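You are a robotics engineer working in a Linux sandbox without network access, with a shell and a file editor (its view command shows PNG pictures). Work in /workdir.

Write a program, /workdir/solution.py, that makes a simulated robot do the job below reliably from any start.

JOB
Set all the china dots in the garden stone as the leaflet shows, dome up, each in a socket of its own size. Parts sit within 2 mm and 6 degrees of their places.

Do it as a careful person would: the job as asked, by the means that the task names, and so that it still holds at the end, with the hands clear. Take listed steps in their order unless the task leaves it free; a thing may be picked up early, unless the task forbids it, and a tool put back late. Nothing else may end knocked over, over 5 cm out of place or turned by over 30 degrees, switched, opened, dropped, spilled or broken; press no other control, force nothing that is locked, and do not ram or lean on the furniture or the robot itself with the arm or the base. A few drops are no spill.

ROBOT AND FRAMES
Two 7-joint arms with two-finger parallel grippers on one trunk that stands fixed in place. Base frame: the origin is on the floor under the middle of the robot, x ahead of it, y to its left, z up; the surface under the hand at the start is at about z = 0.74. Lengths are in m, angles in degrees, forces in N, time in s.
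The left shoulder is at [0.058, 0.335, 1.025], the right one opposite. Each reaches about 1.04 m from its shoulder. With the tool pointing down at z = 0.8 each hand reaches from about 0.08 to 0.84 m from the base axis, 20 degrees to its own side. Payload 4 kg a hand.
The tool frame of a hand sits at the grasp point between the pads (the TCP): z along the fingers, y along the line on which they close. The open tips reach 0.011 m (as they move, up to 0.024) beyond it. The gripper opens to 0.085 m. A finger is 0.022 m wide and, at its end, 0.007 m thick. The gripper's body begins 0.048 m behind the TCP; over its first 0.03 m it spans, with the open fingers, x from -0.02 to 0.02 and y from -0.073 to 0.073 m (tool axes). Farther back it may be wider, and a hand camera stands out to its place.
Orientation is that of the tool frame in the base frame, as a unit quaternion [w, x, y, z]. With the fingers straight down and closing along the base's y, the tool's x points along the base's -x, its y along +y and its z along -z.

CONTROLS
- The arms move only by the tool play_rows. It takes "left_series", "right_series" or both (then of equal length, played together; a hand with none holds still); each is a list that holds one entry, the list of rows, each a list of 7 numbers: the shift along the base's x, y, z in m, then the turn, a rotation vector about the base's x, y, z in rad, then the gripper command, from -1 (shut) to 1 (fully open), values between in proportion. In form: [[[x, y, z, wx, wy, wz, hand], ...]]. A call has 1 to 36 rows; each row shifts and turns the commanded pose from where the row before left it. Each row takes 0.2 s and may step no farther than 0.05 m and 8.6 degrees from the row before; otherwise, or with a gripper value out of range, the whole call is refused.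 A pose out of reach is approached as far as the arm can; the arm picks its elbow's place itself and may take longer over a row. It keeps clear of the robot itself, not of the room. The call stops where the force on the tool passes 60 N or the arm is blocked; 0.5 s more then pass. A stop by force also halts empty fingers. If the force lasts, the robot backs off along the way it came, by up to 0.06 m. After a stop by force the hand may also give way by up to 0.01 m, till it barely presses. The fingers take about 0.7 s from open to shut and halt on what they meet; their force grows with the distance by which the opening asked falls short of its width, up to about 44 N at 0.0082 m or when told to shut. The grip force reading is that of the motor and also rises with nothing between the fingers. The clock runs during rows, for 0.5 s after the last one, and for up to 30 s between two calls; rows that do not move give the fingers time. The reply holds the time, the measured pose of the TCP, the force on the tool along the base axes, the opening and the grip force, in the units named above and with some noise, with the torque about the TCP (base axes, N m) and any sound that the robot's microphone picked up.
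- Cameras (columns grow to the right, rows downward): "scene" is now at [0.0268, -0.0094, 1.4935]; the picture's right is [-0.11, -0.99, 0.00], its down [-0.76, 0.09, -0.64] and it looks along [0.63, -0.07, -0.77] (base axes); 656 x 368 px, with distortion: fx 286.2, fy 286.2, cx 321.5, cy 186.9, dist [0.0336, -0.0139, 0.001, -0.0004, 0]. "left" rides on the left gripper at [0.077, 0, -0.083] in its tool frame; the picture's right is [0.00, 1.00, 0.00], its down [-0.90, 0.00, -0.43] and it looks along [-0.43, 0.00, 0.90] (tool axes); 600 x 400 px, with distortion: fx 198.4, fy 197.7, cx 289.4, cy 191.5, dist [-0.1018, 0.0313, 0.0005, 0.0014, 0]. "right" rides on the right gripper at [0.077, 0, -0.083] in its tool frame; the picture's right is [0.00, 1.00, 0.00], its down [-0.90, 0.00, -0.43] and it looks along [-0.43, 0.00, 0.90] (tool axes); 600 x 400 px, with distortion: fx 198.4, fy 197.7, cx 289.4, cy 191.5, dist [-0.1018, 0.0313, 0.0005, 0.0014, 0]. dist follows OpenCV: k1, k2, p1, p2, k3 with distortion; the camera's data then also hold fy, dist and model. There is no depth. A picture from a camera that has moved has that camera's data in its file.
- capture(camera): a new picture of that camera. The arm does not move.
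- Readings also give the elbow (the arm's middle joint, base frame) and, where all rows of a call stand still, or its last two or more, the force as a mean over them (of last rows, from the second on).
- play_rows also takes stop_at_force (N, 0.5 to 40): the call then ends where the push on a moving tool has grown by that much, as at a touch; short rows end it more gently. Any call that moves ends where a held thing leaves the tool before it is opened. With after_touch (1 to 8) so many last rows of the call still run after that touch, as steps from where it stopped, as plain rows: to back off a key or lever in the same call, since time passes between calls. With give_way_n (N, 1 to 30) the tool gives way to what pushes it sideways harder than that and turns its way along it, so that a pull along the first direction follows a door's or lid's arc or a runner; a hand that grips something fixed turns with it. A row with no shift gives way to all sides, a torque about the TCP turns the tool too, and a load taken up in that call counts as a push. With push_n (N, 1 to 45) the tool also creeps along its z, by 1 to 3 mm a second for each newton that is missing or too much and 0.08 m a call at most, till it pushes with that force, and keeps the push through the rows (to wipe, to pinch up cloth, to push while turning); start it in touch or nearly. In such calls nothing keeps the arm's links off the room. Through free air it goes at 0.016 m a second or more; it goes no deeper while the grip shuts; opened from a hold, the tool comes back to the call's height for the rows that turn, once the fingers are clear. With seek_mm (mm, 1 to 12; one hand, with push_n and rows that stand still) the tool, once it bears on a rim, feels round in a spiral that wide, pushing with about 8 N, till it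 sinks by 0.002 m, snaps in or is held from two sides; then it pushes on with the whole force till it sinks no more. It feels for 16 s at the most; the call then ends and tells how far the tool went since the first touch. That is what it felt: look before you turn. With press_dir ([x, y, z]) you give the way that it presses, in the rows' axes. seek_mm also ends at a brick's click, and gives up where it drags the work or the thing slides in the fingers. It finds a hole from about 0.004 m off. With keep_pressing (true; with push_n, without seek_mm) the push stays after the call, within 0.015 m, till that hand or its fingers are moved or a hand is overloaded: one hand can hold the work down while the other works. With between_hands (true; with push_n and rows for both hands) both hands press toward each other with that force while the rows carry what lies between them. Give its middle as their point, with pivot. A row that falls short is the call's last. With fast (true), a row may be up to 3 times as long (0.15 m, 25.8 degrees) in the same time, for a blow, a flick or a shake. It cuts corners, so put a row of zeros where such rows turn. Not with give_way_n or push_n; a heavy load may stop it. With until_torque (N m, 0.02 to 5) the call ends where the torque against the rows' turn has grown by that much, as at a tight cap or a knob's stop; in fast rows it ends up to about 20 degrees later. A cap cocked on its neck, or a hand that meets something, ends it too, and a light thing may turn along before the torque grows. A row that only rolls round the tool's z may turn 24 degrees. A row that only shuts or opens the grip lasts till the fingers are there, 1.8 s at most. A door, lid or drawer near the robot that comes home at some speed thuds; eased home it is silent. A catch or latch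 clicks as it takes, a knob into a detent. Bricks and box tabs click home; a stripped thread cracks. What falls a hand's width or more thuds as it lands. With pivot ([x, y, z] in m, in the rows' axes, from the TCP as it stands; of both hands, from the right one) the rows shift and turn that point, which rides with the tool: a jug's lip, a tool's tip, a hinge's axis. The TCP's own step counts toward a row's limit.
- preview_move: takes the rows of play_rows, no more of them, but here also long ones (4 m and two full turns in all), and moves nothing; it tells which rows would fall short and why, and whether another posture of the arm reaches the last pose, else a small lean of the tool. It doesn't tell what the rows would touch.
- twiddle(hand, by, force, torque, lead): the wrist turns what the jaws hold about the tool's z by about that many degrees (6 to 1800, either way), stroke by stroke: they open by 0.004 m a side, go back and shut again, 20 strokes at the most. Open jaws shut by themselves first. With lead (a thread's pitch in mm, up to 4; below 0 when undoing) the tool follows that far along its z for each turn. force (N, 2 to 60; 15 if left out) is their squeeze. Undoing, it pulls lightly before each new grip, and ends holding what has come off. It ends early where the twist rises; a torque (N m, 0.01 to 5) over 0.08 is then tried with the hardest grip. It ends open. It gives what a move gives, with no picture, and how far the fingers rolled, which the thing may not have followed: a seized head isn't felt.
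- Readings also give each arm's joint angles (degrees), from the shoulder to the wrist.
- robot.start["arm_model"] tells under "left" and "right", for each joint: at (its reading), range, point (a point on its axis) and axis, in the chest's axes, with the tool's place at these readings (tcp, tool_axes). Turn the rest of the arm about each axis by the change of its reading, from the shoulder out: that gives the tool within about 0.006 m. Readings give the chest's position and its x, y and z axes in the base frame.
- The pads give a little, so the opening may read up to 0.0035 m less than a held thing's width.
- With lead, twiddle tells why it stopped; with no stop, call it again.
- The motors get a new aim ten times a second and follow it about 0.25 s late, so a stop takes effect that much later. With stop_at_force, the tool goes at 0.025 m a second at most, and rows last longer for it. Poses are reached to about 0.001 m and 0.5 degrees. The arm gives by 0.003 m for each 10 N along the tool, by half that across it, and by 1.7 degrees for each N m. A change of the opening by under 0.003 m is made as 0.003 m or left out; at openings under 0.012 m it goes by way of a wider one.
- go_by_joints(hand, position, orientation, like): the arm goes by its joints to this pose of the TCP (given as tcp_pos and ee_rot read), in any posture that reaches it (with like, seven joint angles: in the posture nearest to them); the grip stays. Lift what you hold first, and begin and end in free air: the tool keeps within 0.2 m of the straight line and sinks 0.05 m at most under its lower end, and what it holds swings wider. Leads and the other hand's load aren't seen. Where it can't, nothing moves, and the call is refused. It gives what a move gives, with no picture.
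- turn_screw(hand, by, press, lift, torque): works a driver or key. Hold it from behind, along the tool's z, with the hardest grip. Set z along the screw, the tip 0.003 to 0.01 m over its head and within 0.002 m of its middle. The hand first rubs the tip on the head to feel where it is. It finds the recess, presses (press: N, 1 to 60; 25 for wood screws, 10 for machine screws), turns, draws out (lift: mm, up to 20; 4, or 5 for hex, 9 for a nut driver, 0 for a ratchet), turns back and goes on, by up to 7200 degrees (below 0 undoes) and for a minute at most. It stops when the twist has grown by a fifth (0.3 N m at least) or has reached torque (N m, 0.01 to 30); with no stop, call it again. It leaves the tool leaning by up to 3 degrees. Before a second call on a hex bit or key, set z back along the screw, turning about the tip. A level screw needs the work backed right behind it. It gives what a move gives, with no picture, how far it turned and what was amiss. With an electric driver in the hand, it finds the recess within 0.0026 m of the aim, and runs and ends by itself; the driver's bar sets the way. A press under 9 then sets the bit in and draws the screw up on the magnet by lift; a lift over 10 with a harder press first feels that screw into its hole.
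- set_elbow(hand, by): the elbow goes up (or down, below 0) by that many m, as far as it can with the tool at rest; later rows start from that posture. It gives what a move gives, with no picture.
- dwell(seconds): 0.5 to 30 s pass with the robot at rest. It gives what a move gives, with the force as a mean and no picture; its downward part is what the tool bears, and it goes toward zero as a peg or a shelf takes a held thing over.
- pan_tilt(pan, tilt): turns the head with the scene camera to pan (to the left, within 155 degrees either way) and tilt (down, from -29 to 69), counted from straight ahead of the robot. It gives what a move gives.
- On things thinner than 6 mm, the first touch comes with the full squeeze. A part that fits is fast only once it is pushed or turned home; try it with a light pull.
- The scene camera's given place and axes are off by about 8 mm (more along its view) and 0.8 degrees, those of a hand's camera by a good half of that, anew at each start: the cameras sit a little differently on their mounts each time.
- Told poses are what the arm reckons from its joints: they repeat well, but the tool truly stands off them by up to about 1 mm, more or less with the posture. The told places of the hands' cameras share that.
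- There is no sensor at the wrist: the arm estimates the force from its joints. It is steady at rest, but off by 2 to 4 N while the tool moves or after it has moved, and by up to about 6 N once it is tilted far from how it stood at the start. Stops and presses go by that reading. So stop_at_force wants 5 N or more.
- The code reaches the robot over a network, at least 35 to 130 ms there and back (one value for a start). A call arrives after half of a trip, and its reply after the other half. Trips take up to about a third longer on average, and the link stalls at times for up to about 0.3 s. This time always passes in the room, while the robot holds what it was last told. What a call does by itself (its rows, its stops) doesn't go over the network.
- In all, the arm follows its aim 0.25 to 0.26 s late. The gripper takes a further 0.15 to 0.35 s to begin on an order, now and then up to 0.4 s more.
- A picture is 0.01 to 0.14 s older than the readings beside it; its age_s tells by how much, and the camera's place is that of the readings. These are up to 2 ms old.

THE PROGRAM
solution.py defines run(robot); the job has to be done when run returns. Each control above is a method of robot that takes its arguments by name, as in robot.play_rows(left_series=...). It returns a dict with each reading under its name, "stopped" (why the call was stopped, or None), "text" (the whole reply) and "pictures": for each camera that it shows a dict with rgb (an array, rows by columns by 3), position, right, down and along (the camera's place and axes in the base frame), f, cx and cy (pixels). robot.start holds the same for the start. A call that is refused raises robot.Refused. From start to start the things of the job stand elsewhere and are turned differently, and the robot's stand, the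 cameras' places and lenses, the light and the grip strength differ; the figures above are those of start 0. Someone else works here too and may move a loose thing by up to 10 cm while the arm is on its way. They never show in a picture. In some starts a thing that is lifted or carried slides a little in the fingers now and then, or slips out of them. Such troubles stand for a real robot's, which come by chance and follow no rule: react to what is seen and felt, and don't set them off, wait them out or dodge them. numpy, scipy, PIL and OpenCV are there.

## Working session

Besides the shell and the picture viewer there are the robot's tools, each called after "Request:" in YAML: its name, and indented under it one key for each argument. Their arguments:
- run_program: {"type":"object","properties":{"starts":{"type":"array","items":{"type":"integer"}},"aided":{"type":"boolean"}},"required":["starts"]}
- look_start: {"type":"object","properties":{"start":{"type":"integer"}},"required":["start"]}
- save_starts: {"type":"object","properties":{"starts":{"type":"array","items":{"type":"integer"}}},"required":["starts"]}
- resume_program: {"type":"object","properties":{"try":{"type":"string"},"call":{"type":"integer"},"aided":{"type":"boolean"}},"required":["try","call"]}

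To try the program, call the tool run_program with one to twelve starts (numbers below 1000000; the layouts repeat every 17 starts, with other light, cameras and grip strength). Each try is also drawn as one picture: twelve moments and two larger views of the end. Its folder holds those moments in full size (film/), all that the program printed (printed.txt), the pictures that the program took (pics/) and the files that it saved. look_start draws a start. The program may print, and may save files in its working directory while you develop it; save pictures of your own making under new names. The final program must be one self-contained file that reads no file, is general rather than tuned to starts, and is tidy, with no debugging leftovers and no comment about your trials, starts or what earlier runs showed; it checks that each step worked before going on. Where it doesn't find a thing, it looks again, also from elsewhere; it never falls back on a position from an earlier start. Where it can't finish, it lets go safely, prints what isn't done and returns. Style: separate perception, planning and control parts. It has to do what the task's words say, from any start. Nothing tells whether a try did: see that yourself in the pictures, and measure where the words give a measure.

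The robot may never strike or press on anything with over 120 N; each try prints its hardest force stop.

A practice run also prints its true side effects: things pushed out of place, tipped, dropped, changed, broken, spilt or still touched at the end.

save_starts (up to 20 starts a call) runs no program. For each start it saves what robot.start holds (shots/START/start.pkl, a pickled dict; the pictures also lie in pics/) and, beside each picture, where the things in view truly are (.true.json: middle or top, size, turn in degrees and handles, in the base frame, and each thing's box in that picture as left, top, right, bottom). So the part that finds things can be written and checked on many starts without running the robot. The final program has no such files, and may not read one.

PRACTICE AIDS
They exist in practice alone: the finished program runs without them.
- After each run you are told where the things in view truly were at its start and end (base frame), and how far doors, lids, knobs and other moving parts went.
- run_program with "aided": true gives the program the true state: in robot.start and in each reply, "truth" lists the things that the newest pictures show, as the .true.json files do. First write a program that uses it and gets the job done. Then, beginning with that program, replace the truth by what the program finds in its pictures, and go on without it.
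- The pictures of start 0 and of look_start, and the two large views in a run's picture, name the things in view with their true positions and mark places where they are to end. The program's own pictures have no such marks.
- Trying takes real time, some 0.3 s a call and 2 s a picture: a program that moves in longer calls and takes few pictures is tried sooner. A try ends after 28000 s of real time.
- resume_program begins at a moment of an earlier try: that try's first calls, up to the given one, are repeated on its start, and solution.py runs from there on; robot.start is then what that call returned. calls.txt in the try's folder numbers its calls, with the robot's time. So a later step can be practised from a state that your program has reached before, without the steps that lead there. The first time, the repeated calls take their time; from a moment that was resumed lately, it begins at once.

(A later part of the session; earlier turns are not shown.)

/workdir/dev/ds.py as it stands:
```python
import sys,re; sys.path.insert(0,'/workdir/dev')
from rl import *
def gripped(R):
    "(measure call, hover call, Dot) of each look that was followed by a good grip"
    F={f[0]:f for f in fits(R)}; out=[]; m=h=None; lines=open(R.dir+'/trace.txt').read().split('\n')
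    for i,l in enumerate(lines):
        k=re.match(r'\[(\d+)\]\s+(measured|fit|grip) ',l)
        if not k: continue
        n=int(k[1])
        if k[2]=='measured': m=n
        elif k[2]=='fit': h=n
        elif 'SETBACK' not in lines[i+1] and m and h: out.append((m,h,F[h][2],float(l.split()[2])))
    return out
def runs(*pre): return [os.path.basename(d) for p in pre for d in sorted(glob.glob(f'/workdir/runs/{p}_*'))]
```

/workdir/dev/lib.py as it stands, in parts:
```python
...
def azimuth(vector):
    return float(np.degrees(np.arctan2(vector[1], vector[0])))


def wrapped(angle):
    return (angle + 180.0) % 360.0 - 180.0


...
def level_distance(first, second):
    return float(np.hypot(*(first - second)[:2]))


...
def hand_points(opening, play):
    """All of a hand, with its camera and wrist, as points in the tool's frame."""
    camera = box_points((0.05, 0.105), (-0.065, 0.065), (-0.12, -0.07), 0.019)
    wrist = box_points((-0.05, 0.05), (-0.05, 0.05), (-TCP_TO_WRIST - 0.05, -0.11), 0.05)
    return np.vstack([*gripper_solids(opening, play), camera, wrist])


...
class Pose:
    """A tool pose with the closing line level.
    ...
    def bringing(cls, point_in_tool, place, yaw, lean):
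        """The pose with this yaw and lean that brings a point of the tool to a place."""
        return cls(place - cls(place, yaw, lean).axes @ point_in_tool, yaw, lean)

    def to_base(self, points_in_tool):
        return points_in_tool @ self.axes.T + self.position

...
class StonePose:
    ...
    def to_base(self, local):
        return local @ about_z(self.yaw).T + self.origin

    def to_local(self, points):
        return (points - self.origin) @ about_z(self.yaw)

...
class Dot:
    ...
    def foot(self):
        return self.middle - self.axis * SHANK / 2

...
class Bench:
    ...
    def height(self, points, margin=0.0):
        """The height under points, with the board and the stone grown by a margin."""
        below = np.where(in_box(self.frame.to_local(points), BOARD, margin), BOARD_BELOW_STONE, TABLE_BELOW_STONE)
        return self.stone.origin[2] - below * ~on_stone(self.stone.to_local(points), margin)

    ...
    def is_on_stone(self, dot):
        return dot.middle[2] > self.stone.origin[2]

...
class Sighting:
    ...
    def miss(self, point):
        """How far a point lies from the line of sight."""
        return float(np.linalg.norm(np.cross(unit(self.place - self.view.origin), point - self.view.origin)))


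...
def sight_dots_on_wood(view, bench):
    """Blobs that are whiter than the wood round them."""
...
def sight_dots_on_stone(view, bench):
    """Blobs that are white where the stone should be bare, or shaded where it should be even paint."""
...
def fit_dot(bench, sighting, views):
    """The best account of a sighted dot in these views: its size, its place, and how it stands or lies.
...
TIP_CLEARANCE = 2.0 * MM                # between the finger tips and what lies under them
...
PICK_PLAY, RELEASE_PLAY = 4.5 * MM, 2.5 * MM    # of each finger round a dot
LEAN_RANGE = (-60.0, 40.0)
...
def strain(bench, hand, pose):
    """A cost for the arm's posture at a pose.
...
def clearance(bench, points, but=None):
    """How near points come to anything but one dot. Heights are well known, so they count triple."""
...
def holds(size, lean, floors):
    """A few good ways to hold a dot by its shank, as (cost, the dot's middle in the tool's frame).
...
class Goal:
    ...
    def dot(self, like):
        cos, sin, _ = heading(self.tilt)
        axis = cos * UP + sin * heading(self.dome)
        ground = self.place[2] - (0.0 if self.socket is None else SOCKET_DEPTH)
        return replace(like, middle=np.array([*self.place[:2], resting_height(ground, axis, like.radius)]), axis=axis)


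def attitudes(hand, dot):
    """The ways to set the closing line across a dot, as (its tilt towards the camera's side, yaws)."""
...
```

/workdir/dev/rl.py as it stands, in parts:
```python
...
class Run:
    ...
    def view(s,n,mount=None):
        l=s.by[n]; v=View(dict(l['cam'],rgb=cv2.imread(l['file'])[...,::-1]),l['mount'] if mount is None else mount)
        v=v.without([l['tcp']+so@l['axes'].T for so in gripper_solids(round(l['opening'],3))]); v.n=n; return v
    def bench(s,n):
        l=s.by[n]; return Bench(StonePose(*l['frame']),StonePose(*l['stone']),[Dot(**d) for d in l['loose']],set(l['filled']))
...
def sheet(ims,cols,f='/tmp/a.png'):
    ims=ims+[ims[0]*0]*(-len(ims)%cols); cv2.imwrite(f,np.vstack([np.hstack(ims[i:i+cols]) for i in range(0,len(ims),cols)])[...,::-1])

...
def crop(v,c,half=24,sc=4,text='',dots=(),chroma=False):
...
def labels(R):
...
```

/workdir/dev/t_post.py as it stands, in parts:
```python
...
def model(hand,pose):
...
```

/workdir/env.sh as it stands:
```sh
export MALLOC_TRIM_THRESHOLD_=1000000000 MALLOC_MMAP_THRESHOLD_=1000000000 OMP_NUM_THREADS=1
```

View /tmp/a.png

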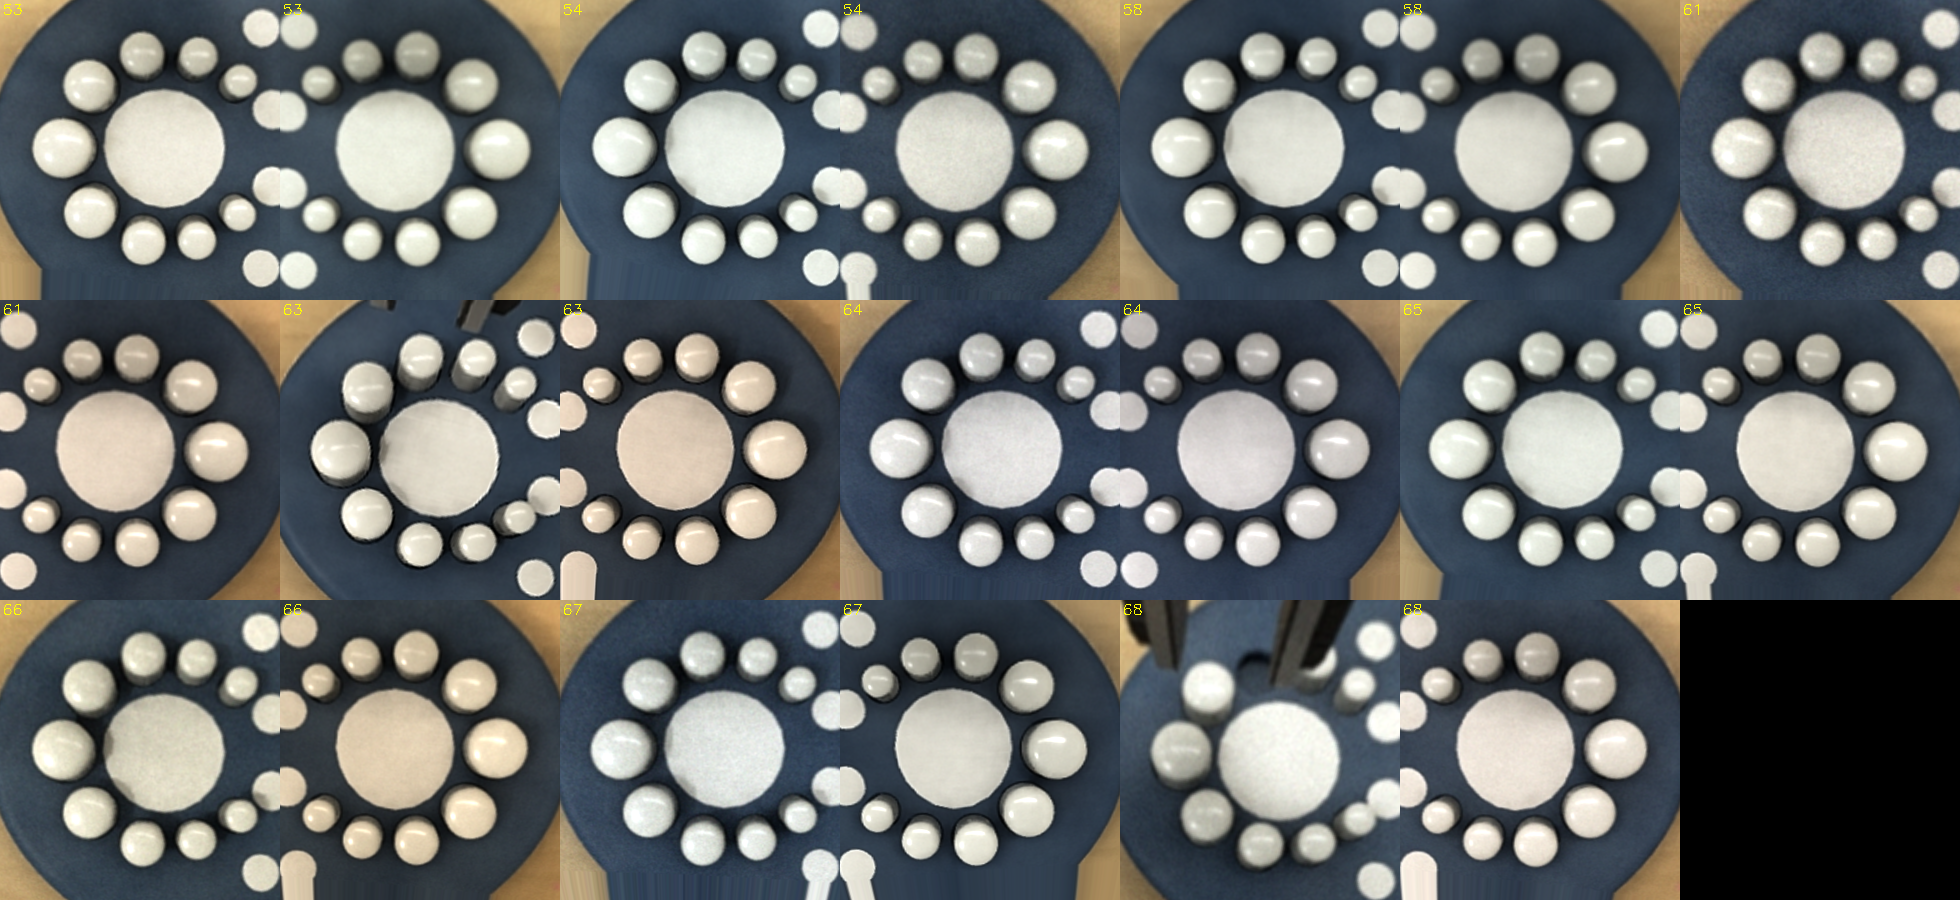

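```bash
cd /workdir && . ./env.sh && cat > /tmp/t1.py <<'EOF'
import sys; sys.path.insert(0,'/workdir/dev')
from t_post import *
R=Run('013_start68'); b=R.bench(309); d=min(b.loose,key=lambda d:level_distance(d.middle,np.array([.704,.33,0]))); print(d,b.frame,b.frame.to_local(d.middle),b.height(d.middle))
h='left'
for lean in (35,-55,0,15,-15,30,-30):
  for way,(tilt,yaws) in enumerate(attitudes(h,d)):
    pf=float(b.height(d.middle))+TIP_CLEARANCE-d.foot[2]
    for put_tilt,floor in ((0,TIP_CLEARANCE),(tilt,pf)):
      if not LEAN_RANGE[0]<=wrapped(lean-tilt+put_tilt)<=LEAN_RANGE[1]: continue
      for hc,m in holds(d.size,lean-tilt,[(tilt,pf),(put_tilt,floor)])[:2]:
        for y in yaws:
            p=Pose.bringing(m,d.middle,y,lean)
            if -30<y<330: print(lean,round(tilt),round(put_tilt),round(y),'strain',round(strain(b,h,p),1),np.round(model(h,p)[:4],3),'gap',round(1e3*clearance(b,p.to_base(hand_points(2*d.radius,PICK_PLAY)),d),1))
EOF
python3 /tmp/t1.py; grep -A8 "advance.*tilt 90" runs/013_start68/trace.txt | head -60 | cut -c1-170
```

```text
Dot(middle=array([0.70464881, 0.33045781, 0.74782634]), axis=array([-0.05943597,  0.99823212,  0.        ]), size=2, doubt=inf, failed=[], turns=0) StonePose(origin=array([ 0.684, -0.068,  0.777]), yaw=0.0) [ 0.02064881  0.39845781 -0.02917366] 0.7480245938396343
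[44] == advance s0 [640.0, -511.7, 750.9] tilt 90 az -93 clock 74.2
[45]   plan right pick [640.0, -512.0, 764.0] yaw -93 lean 0 put [464.0, -228.0, 764.0] yaw -40 lean 0 socket None cost 1.7
[47]   measured s0 [639.8, -511.9, 750.8] tilt 90 az -92 0.15 surplus [-1, 0, 0, 0, 0]
[49]   fit s0 [639.8, -511.6, 750.2] tilt 90 az -92 0.92 12.0 LYING
[50]   plan right pick [640.0, -512.0, 765.0] yaw -92 lean 0 put [465.0, -229.0, 765.0] yaw -40 lean 0 socket None cost 1.7
[52]   felt False  F [1.6, 0.5, 0.8] open 32.8
[53]   grip 23.5 40.8 J [-24.3, 57.8, -14.0, 68.1, 14.2, 55.9, 97.1] elbow [381.0, -481.0, 1250.0]
[57]   felt True foot [456.9, -222.3, 750.3] F [1.6, 1.0, 0.6] open 23.5
[59] == advance s0 [464.0, -228.0, 750.9] tilt 90 az -40 clock 119.8
[60]   plan right pick [476.0, -238.0, 767.0] yaw -220 lean 35 put [453.0, -181.0, 763.0] yaw -57 lean -55 socket None cost 5.3
[62]   measured s0 [465.1, -226.9, 750.8] tilt 90 az -41 0.16 surplus [-1, 0, 0, 0, 0]
[64]   fit s0 [465.0, -226.9, 751.3] tilt 90 az -41 0.84 12.0 LYING
[65]   plan right pick [479.0, -239.0, 763.0] yaw -41 lean -55 put [521.0, -156.0, 767.0] yaw -75 lean 35 socket None cost 5.1
[67]   fit s0 [464.9, -226.7, 751.0] tilt 90 az -41 0.86 12.0 LYING
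[68]   plan right pick [479.0, -239.0, 764.0] yaw -41 lean -55 put [521.0, -156.0, 767.0] yaw -75 lean 35 socket None cost 5.3
[70]   felt False  F [2.3, -1.4, 0.1] open 33.3
[71]   grip 24.1 40.6 J [-27.1, 80.5, -48.6, 64.5, 11.3, 89.2, 128.5] elbow [425.0, -525.0, 1099.0]
--
[156] == advance s1 [723.8, -517.4, 749.1] tilt 90 az -93 clock 290.3
[159]   plan right pick [724.0, -518.0, 765.0] yaw -93 lean 0 put [465.0, -229.0, 765.0] yaw -40 lean 0 socket None cost 1.8
[161]   measured s1 [723.8, -517.2, 749.1] tilt 90 az -91 0.15 surplus [0, 0, 0, 0, 0]
[163]   fit s1 [723.9, -517.0, 748.8] tilt 90 az -91 0.9 10.3 LYING
[164]   plan right pick [724.0, -518.0, 765.0] yaw -91 lean 0 put [465.0, -229.0, 765.0] yaw -40 lean 0 socket None cost 1.8
[166]   felt False  F [1.9, 0.0, -0.5] open 30.5
[167]   grip 20.4 41.0 J [-16.8, 69.0, -2.6, 40.0, 2.4, 70.9, 103.6] elbow [434.0, -448.0, 1176.0]
[171]   felt True foot [457.2, -222.2, 748.3] F [1.2, 1.4, 2.0] open 20.4
[173] == advance s1 [614.6, -383.6, 757.0] tilt 0 az 0 clock 327.0
--
[192] == advance s1 [464.0, -228.0, 749.2] tilt 90 az -40 clock 355.1
[193]   plan right pick [478.0, -240.0, 764.0] yaw -40 lean -55 put [520.0, -154.0, 767.0] yaw -75 lean 35 socket None cost 5.8
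[195]   measured s1 [461.8, -225.8, 749.3] tilt 90 az -43 0.16 surplus [0, 0, 0, 0, 0]
[197]   fit s1 [461.5, -225.8, 749.5] tilt 90 az -43 0.84 10.3 LYING
[198]   plan right pick [475.0, -238.0, 764.0] yaw -43 lean -55 put [520.0, -154.0, 767.0] yaw -75 lean 35 socket None cost 5.6
[200]   felt False  F [2.5, -1.6, 0.2] open 30.0
[201]   grip 19.9 40.8 J [-19.8, 73.0, -26.6, 66.9, -7.7, 87.1, 141.9] elbow [436.0, -471.0, 1150.0]
[205]   felt True foot [523.7, -167.8, 739.9] F [3.0, 2.2, 0.2] open 19.9
[209] == advance s1 [524.0, -168.0, 748.2] tilt 0 az 0 clock 296.5
--
[286] == advance s2 [704.6, 329.9, 748.2] tilt 90 az 96 clock 519.1
[286]   plan None
[290]   measured s2 [704.6, 330.4, 747.9] tilt 90 az 94 0.16 surplus [0, 0, 0, 0, 0]
[290]   plan None
[291]   plan left pick [696.0, 282.0, 782.0] yaw 30 lean 0 put [464.0, 52.0, 773.0] yaw -10 lean 0 socket None cost 2.8
[293]   measured s4 [696.4, 282.0, 757.2] tilt 0 az 0 0.17 surplus [0, 0, 0, 0, 0]
[295]   fit s4 [696.3, 282.0, 757.1] tilt 0 az 0 0.88 6.5 STANDING
[296]   plan left pick [696.0, 282.0, 782.0] yaw 30 lean 0 put [464.0, 52.0, 773.0] yaw -10 lean 0 socket None cost 2.8
[298]   felt False  F [-0.5, -0.2, 0.5] open 21.6
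--
[305] == advance s2 [704.6, 330.4, 747.9] tilt 90 az 94 clock 555.8
[305]   plan None
[307]   measured s2 [704.6, 330.5, 747.8] tilt 90 az 93 0.16 surplus [0, 0, 0, 0, 0]
[307]   plan None
[307]   SETBACK no way to take a dot was found
[307] == advance s2 [704.6, 330.5, 747.8] tilt 90 az 93 clock 559.9
[307]   plan None
[309]   measured s2 [704.7, 330.2, 747.9] tilt 90 az 95 0.16 surplus [0, 0, 0, 0, 0]
[309]   plan None
[309]   SETBACK no way to take a dot was found
[309] == advance s2 [704.7, 330.2, 747.9] tilt 90 az 95 clock 564.1
[309]   plan None
```

```bash
cd /workdir && . ./env.sh && cat > dev/stats.py <<'EOF'
import sys,re; sys.path.insert(0,'/workdir/dev')
from ds import *
for n in runs(*sys.argv[1:]):
    R=Run(n); T=open(R.dir+'/trace.txt').read()
    f=[float(x) for x in re.findall(r'\]\s+foot (-?[\d.]+)\n',T)]
    dep=[eval(x)[2] for x in re.findall(r'felt (?:True|None) foot-socket \(ahead,side,up\) (\[.*?\])',T)]
    dn=[d for d in dep if d<-4]
    print(n,'rough',np.round((R.L[0]['frame'][0]-R.L[-1]['stone'][0])*1e3),R.L[0]['frame'][1],round(R.L[-1]['stone'][1],1),'foot',np.round(np.percentile(f,[0,50,100]),1),'depth',np.round(np.percentile(dn,[0,50,100]),1),'rim',[d for d in dep if d>=-4],'L',min(float(x) for x in re.findall(r'fit s.* ([\d.-]+) [\d.]+ [A-Z_]+\n',T) or [9]))
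EOF
python3 dev/stats.py 010 013
```

```text
010_start17 rough [-18.   8.   1.] 0.0 -0.2 foot [-1.4 -0.6  0. ] depth [-8.5 -8.4 -8.2] rim [-2.1, -2.4] L 9.0
010_start18 rough [-5.  3. -0.] 0.0 -0.1 foot [-0.9 -0.3  0.4] depth [-8.2 -7.8 -5.6] rim [-1.9] L 9.0
010_start21 rough [15. -7.  0.] 0.0 0.0 foot [-0.9 -0.4  0.4] depth [-8.5 -7.8 -6.6] rim [] L 9.0
010_start22 rough [ 6.  8. -0.] 0.0 -0.3 foot [-1.2 -0.2  0. ] depth [-9.1 -8.1 -7.9] rim [-3.1, -2.3] L 9.0
010_start23 rough [11.  8.  1.] 0.0 -0.2 foot [-0.5 -0.3  0.4] depth [-8.  -7.8 -7.8] rim [-2.1] L 9.0
010_start25 rough [15. -6. -0.] 0.0 0.2 foot [-1.1 -0.5 -0.1] depth [-7.8 -7.6 -7.5] rim [] L 9.0
010_start26 rough [15.  1.  0.] 0.0 -0.1 foot [-0.4 -0.   0.4] depth [-7.9 -7.9 -7.9] rim [] L 9.0
010_start28 rough [ 3. -3.  1.] 0.0 -0.3 foot [-1.3 -0.4  2.3] depth [-8.4 -8.  -7.6] rim [-1.6] L 9.0
013_start53 rough [-1.  5.  1.] 0.0 0.0 foot [-0.9 -0.2  0.6] depth [-8.4 -7.7 -7. ] rim [-1.9, -2.3] L 0.72
013_start54 rough [-5.  7. -0.] -1.0 0.2 foot [-1.8 -0.6  0.3] depth [-8.3 -8.1 -7.6] rim [-1.4, -2.1] L 0.85
013_start58 rough [-9. -1.  0.] 1.0 0.3 foot [-1.2 -0.4  0.4] depth [-8.2 -7.9 -7.8] rim [-2.5, -2.3, -2.4, -2.0] L 0.76
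013_start61 rough [-1.  1.  1.] 0.0 -0.0 foot [-0.9 -0.4  0.1] depth [-8.2 -8.  -7.4] rim [-2.1, -2.4, -2.7] L 0.73
013_start63 rough [-3.  9.  0.] 1.0 0.1 foot [-0.5 -0.1  0.5] depth [-8. -8. -8.] rim [-2.3] L 0.73
013_start64 rough [13. -5.  0.] 0.0 0.1 foot [-0.8 -0.2  0.6] depth [-8.4 -7.8 -7. ] rim [] L 0.68
013_start65 rough [ 4. -1. -1.] 0.0 -0.2 foot [-1.  -0.4  0.3] depth [-8.3 -8.1 -7.9] rim [] L 0.71
013_start66 rough [-4. 10.  1.] 0.0 -0.1 foot [-1.4 -0.4  0.5] depth [-8.  -7.7 -7.4] rim [-1.3, -1.3, -1.6] L -2.63
013_start67 rough [-19.  11.   1.] 1.0 -0.1 foot [-0.5 -0.2  0.3] depth [-8.2 -8.  -7.7] rim [-2.1, -1.8] L 0.79
013_start68 rough [11. 23.  1.] 0.0 0.0 foot [-0.8 -0.3  0.4] depth [-8.3 -6.9 -5.5] rim [-3.1] L 0.72
```

```bash
cd /workdir && . ./env.sh && cat dev/t_drop.py; python3 dev/t_drop.py | cut -c1-200
```

```text
import sys; sys.path.insert(0,'/workdir/dev')
from t_all import *
def one(name):
    R=run_of(name); ims=[]; txt=[]
    for kind,ns,d in labels(R):
        if kind!='dropped' or len(ns)<4: continue
        b=R.bench(ns[0]); v=R.view(ns[0]); S=sight_dots_on_wood(v,b)+sight_dots_on_stone(v,b)
        S=[s for s in S if level_distance(s.place,d.middle)<.06 and all(level_distance(s.place,o.middle)>.01 for o in b.loose)]
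        s=min(S,key=lambda s:s.miss(d.middle),default=None)
        if s is None: txt.append(f'{name} {ns[0]} NOT SIGHTED'); ims+=[crop(R.view(n),d.middle,48,1.5,f'{name[9:]}/{n}')[:123,:123]*0+cv2.resize(crop(R.view(n),d.middle,60,1,f'{name[9:]}/{n}'),(123,123)) for n in (ns[0],ns[3])]; continue
        f=fit_dot(b,s,[v,R.view(ns[3])]); x=f.all[4]; LF=[round(p.likeness(f.dot),2) for p in f.all[3]]
        if not b.is_on_stone(f.dot): continue
        txt.append(f'{name[9:]} {ns[0]} s{d.size} '+'!'*(d.size!=f.dot.size)+f'{desc(f)} L{f.likeness:.2f} {LF} | cocked t{x.dot.tilt:.0f} dz{x.above*1e3:.1f} gain {f.cost-x.cost:.0f}')
        ims+=[crop(R.view(n),f.dot.middle,20,3,f'{name[9:]}/{n}',[f.dot,x.dot]) for n in (ns[0],ns[3])]
    return txt,ims
if __name__=='__main__':
    with Pool(2) as p: r=p.map(one,runs('011'))
    print(*sum((x[0] for x in r),[]),sep='\n'); sheet(sum((x[1] for x in r),[]),10)multiprocessing.pool.RemoteTraceback: 
"""
Traceback (most recent call last):
  File "/workdir/dev/t_drop.py", line 11, in one
    f=fit_dot(b,s,[v,R.view(ns[3])]); x=f.all[4]; LF=[round(p.likeness(f.dot),2) for p in f.all[3]]
                                        ^^^^^
AttributeError: 'DotFit' object has no attribute 'all'
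"""

The above exception was the direct cause of the following exception:

Traceback (most recent call last):
  File "/workdir/dev/t_drop.py", line 17, in <module>
    with Pool(2) as p: r=p.map(one,runs('011'))
                         ~~~~~^^^^^^^^^^^^^^^^^
AttributeError: 'DotFit' object has no attribute 'all'
```

View /tmp/a.png

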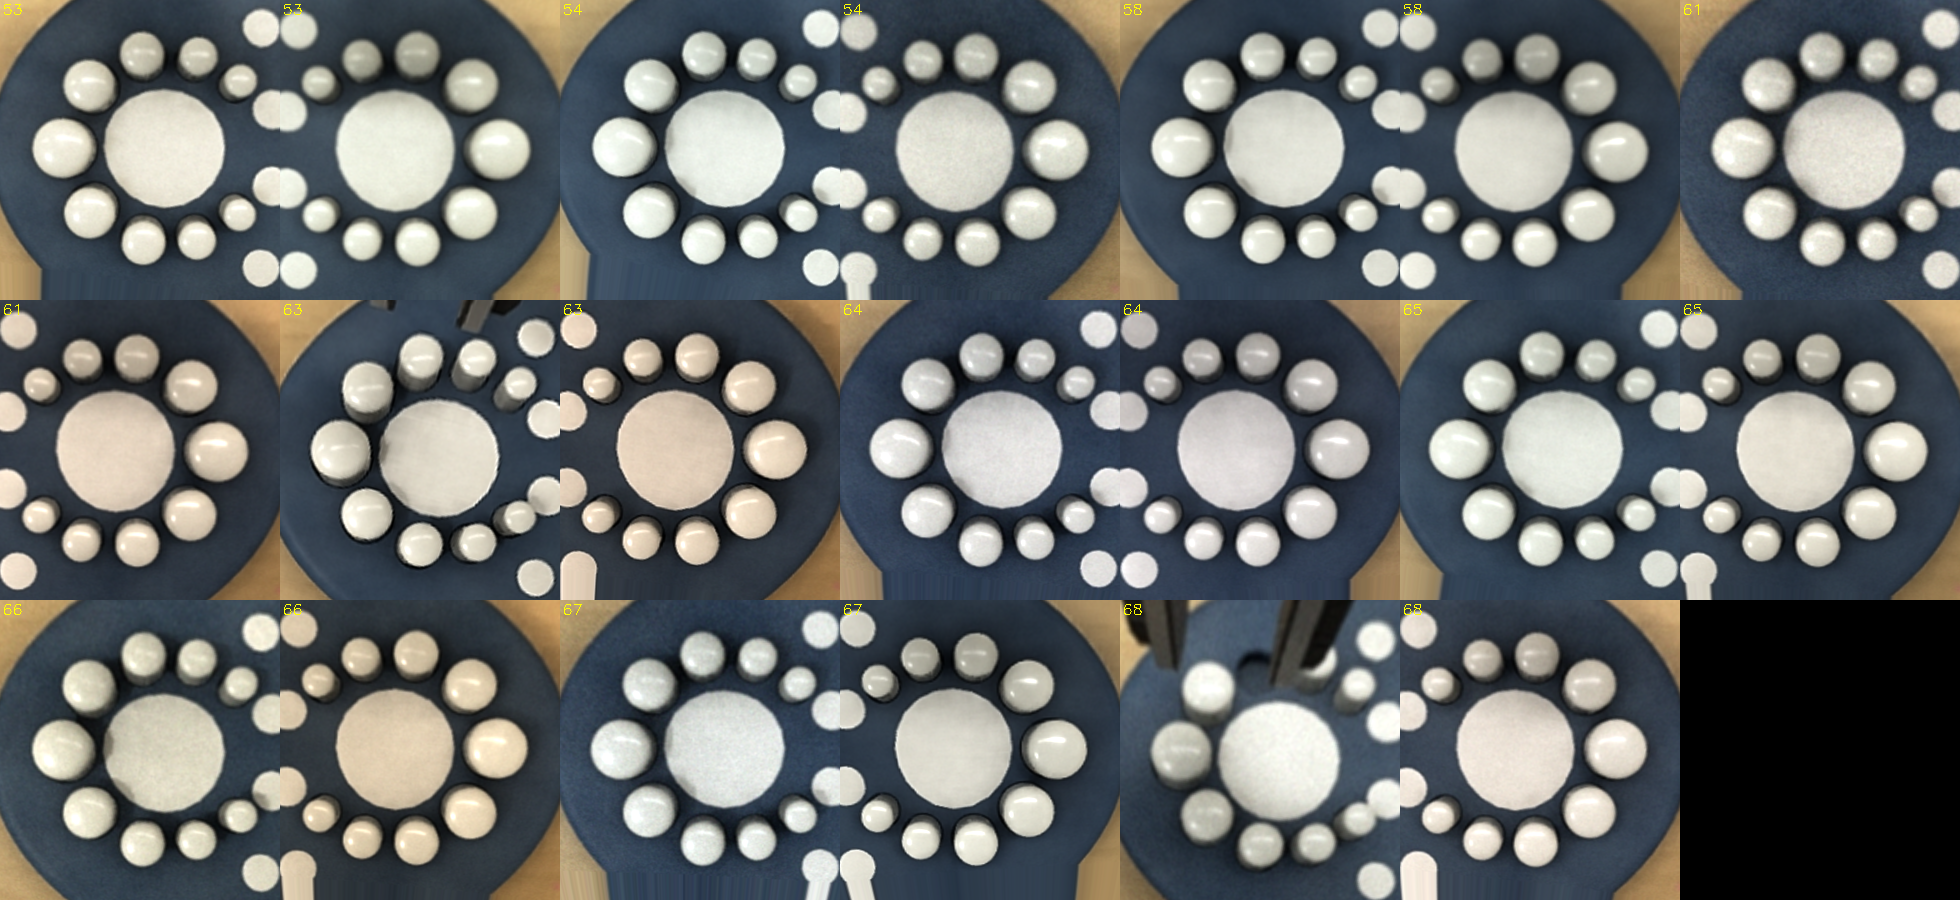

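```bash
cd /workdir && . ./env.sh && cat > dev/t_drop.py <<'EOF'
import sys; sys.path.insert(0,'/workdir/dev')
from ds import *
from multiprocessing import Pool
def desc(f): return f's{f.dot.size} t{f.dot.tilt:.0f} a{azimuth(f.dot.axis):.0f} dz{f.above*1e3:.1f}'
def one(name):
    R=Run(name); ims=[]; txt=[]
    for kind,ns,d in labels(R):
        if kind!='dropped' or len(ns)<4: continue
        b=R.bench(ns[0]); v=R.view(ns[0]); S=sight_dots_on_wood(v,b)+sight_dots_on_stone(v,b)
        S=[s for s in S if level_distance(s.place,d.middle)<.06 and all(level_distance(s.place,o.middle)>.01 for o in b.loose)]
        s=min(S,key=lambda s:s.miss(d.middle),default=None)
        if s is None: txt.append(f'{name} {ns[0]} NOT SIGHTED'); ims+=[cv2.resize(crop(R.view(n),d.middle,60,1,f'{name[9:]}/{n}'),(171,171)) for n in (ns[0],ns[3])]; continue
        f=fit_dot(b,s,[v,R.view(ns[3])])
        if not b.is_on_stone(f.dot): continue
        g=fit_dot(b,s,[v])
        txt.append(f'{name[9:]} {ns[0]} s{d.size} '+'!'*(d.size!=f.dot.size)+f'{desc(f)} L{f.likeness:.2f} | 1v {desc(g)} L{g.likeness:.2f} d{1e3*level_distance(f.dot.middle,g.dot.middle):.1f}')
        ims+=[crop(R.view(n),f.dot.middle,28,3,f'{name[9:]}/{n}',[f.dot]) for n in (ns[0],ns[3])]
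    return txt,ims
if __name__=='__main__':
    with Pool(2) as p: r=p.map(one,runs('011'))
    print(*sum((x[0] for x in r),[]),sep='\n'); sheet(sum((x[1] for x in r),[]),10)
EOF
python3 dev/t_drop.py | cut -c1-200
```

```text
19 216 s1 s1 t0 a0 dz-0.5 L0.91 | 1v s1 t0 a0 dz-0.0 L1.10 d0.2
19 239 s3 !s1 t0 a0 dz0.0 L0.81 | 1v s1 t0 a0 dz0.1 L1.02 d0.0
19 262 s1 s1 t0 a0 dz0.2 L0.59 | 1v s1 t0 a0 dz0.0 L0.59 d0.3
011_start20 179 NOT SIGHTED
20 202 s2 s2 t0 a0 dz0.4 L0.96 | 1v s2 t0 a0 dz0.1 L1.03 d0.2
20 227 s2 s2 t0 a0 dz-0.1 L0.66 | 1v s2 t0 a0 dz0.0 L0.82 d0.3
20 252 s1 s1 t0 a0 dz-0.2 L0.83 | 1v s1 t0 a0 dz0.2 L1.03 d0.1
20 275 s4 s4 t90 a-6 dz0.1 L0.58 | 1v s3 t90 a-4 dz-0.1 L0.50 d0.9
24 220 s2 s2 t0 a0 dz0.1 L0.88 | 1v s2 t0 a0 dz-0.0 L1.02 d0.0
24 243 s1 s1 t0 a0 dz-0.1 L0.63 | 1v s1 t0 a0 dz-0.1 L0.64 d0.3
24 264 s4 s4 t0 a0 dz0.0 L0.02 | 1v s1 t0 a0 dz0.0 L0.75 d19.5
27 178 s3 s3 t0 a0 dz0.2 L0.91 | 1v s3 t0 a0 dz0.0 L1.00 d0.1
27 201 s2 s2 t0 a0 dz0.1 L-0.19 | 1v s2 t0 a0 dz-0.0 L-0.16 d0.3
27 222 s4 s4 t0 a0 dz0.2 L0.81 | 1v s4 t0 a0 dz0.0 L1.00 d0.1
30 203 s1 s1 t0 a0 dz0.0 L0.02 | 1v s1 t0 a0 dz-0.0 L0.04 d0.2
30 226 s2 s2 t60 a-145 dz-2.7 L0.79 | 1v s2 t49 a-145 dz-2.3 L0.88 d0.2
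011_start33 174 NOT SIGHTED
011_start33 199 NOT SIGHTED
33 227 s2 s2 t90 a106 dz0.0 L0.07 | 1v s2 t90 a-74 dz-0.1 L0.11 d1.8
33 248 s4 s4 t57 a-116 dz-4.8 L0.87 | 1v s4 t49 a-117 dz-3.2 L0.87 d0.1
33 269 s1 s1 t90 a149 dz0.1 L0.41 | 1v s1 t90 a149 dz0.2 L0.80 d0.1
```

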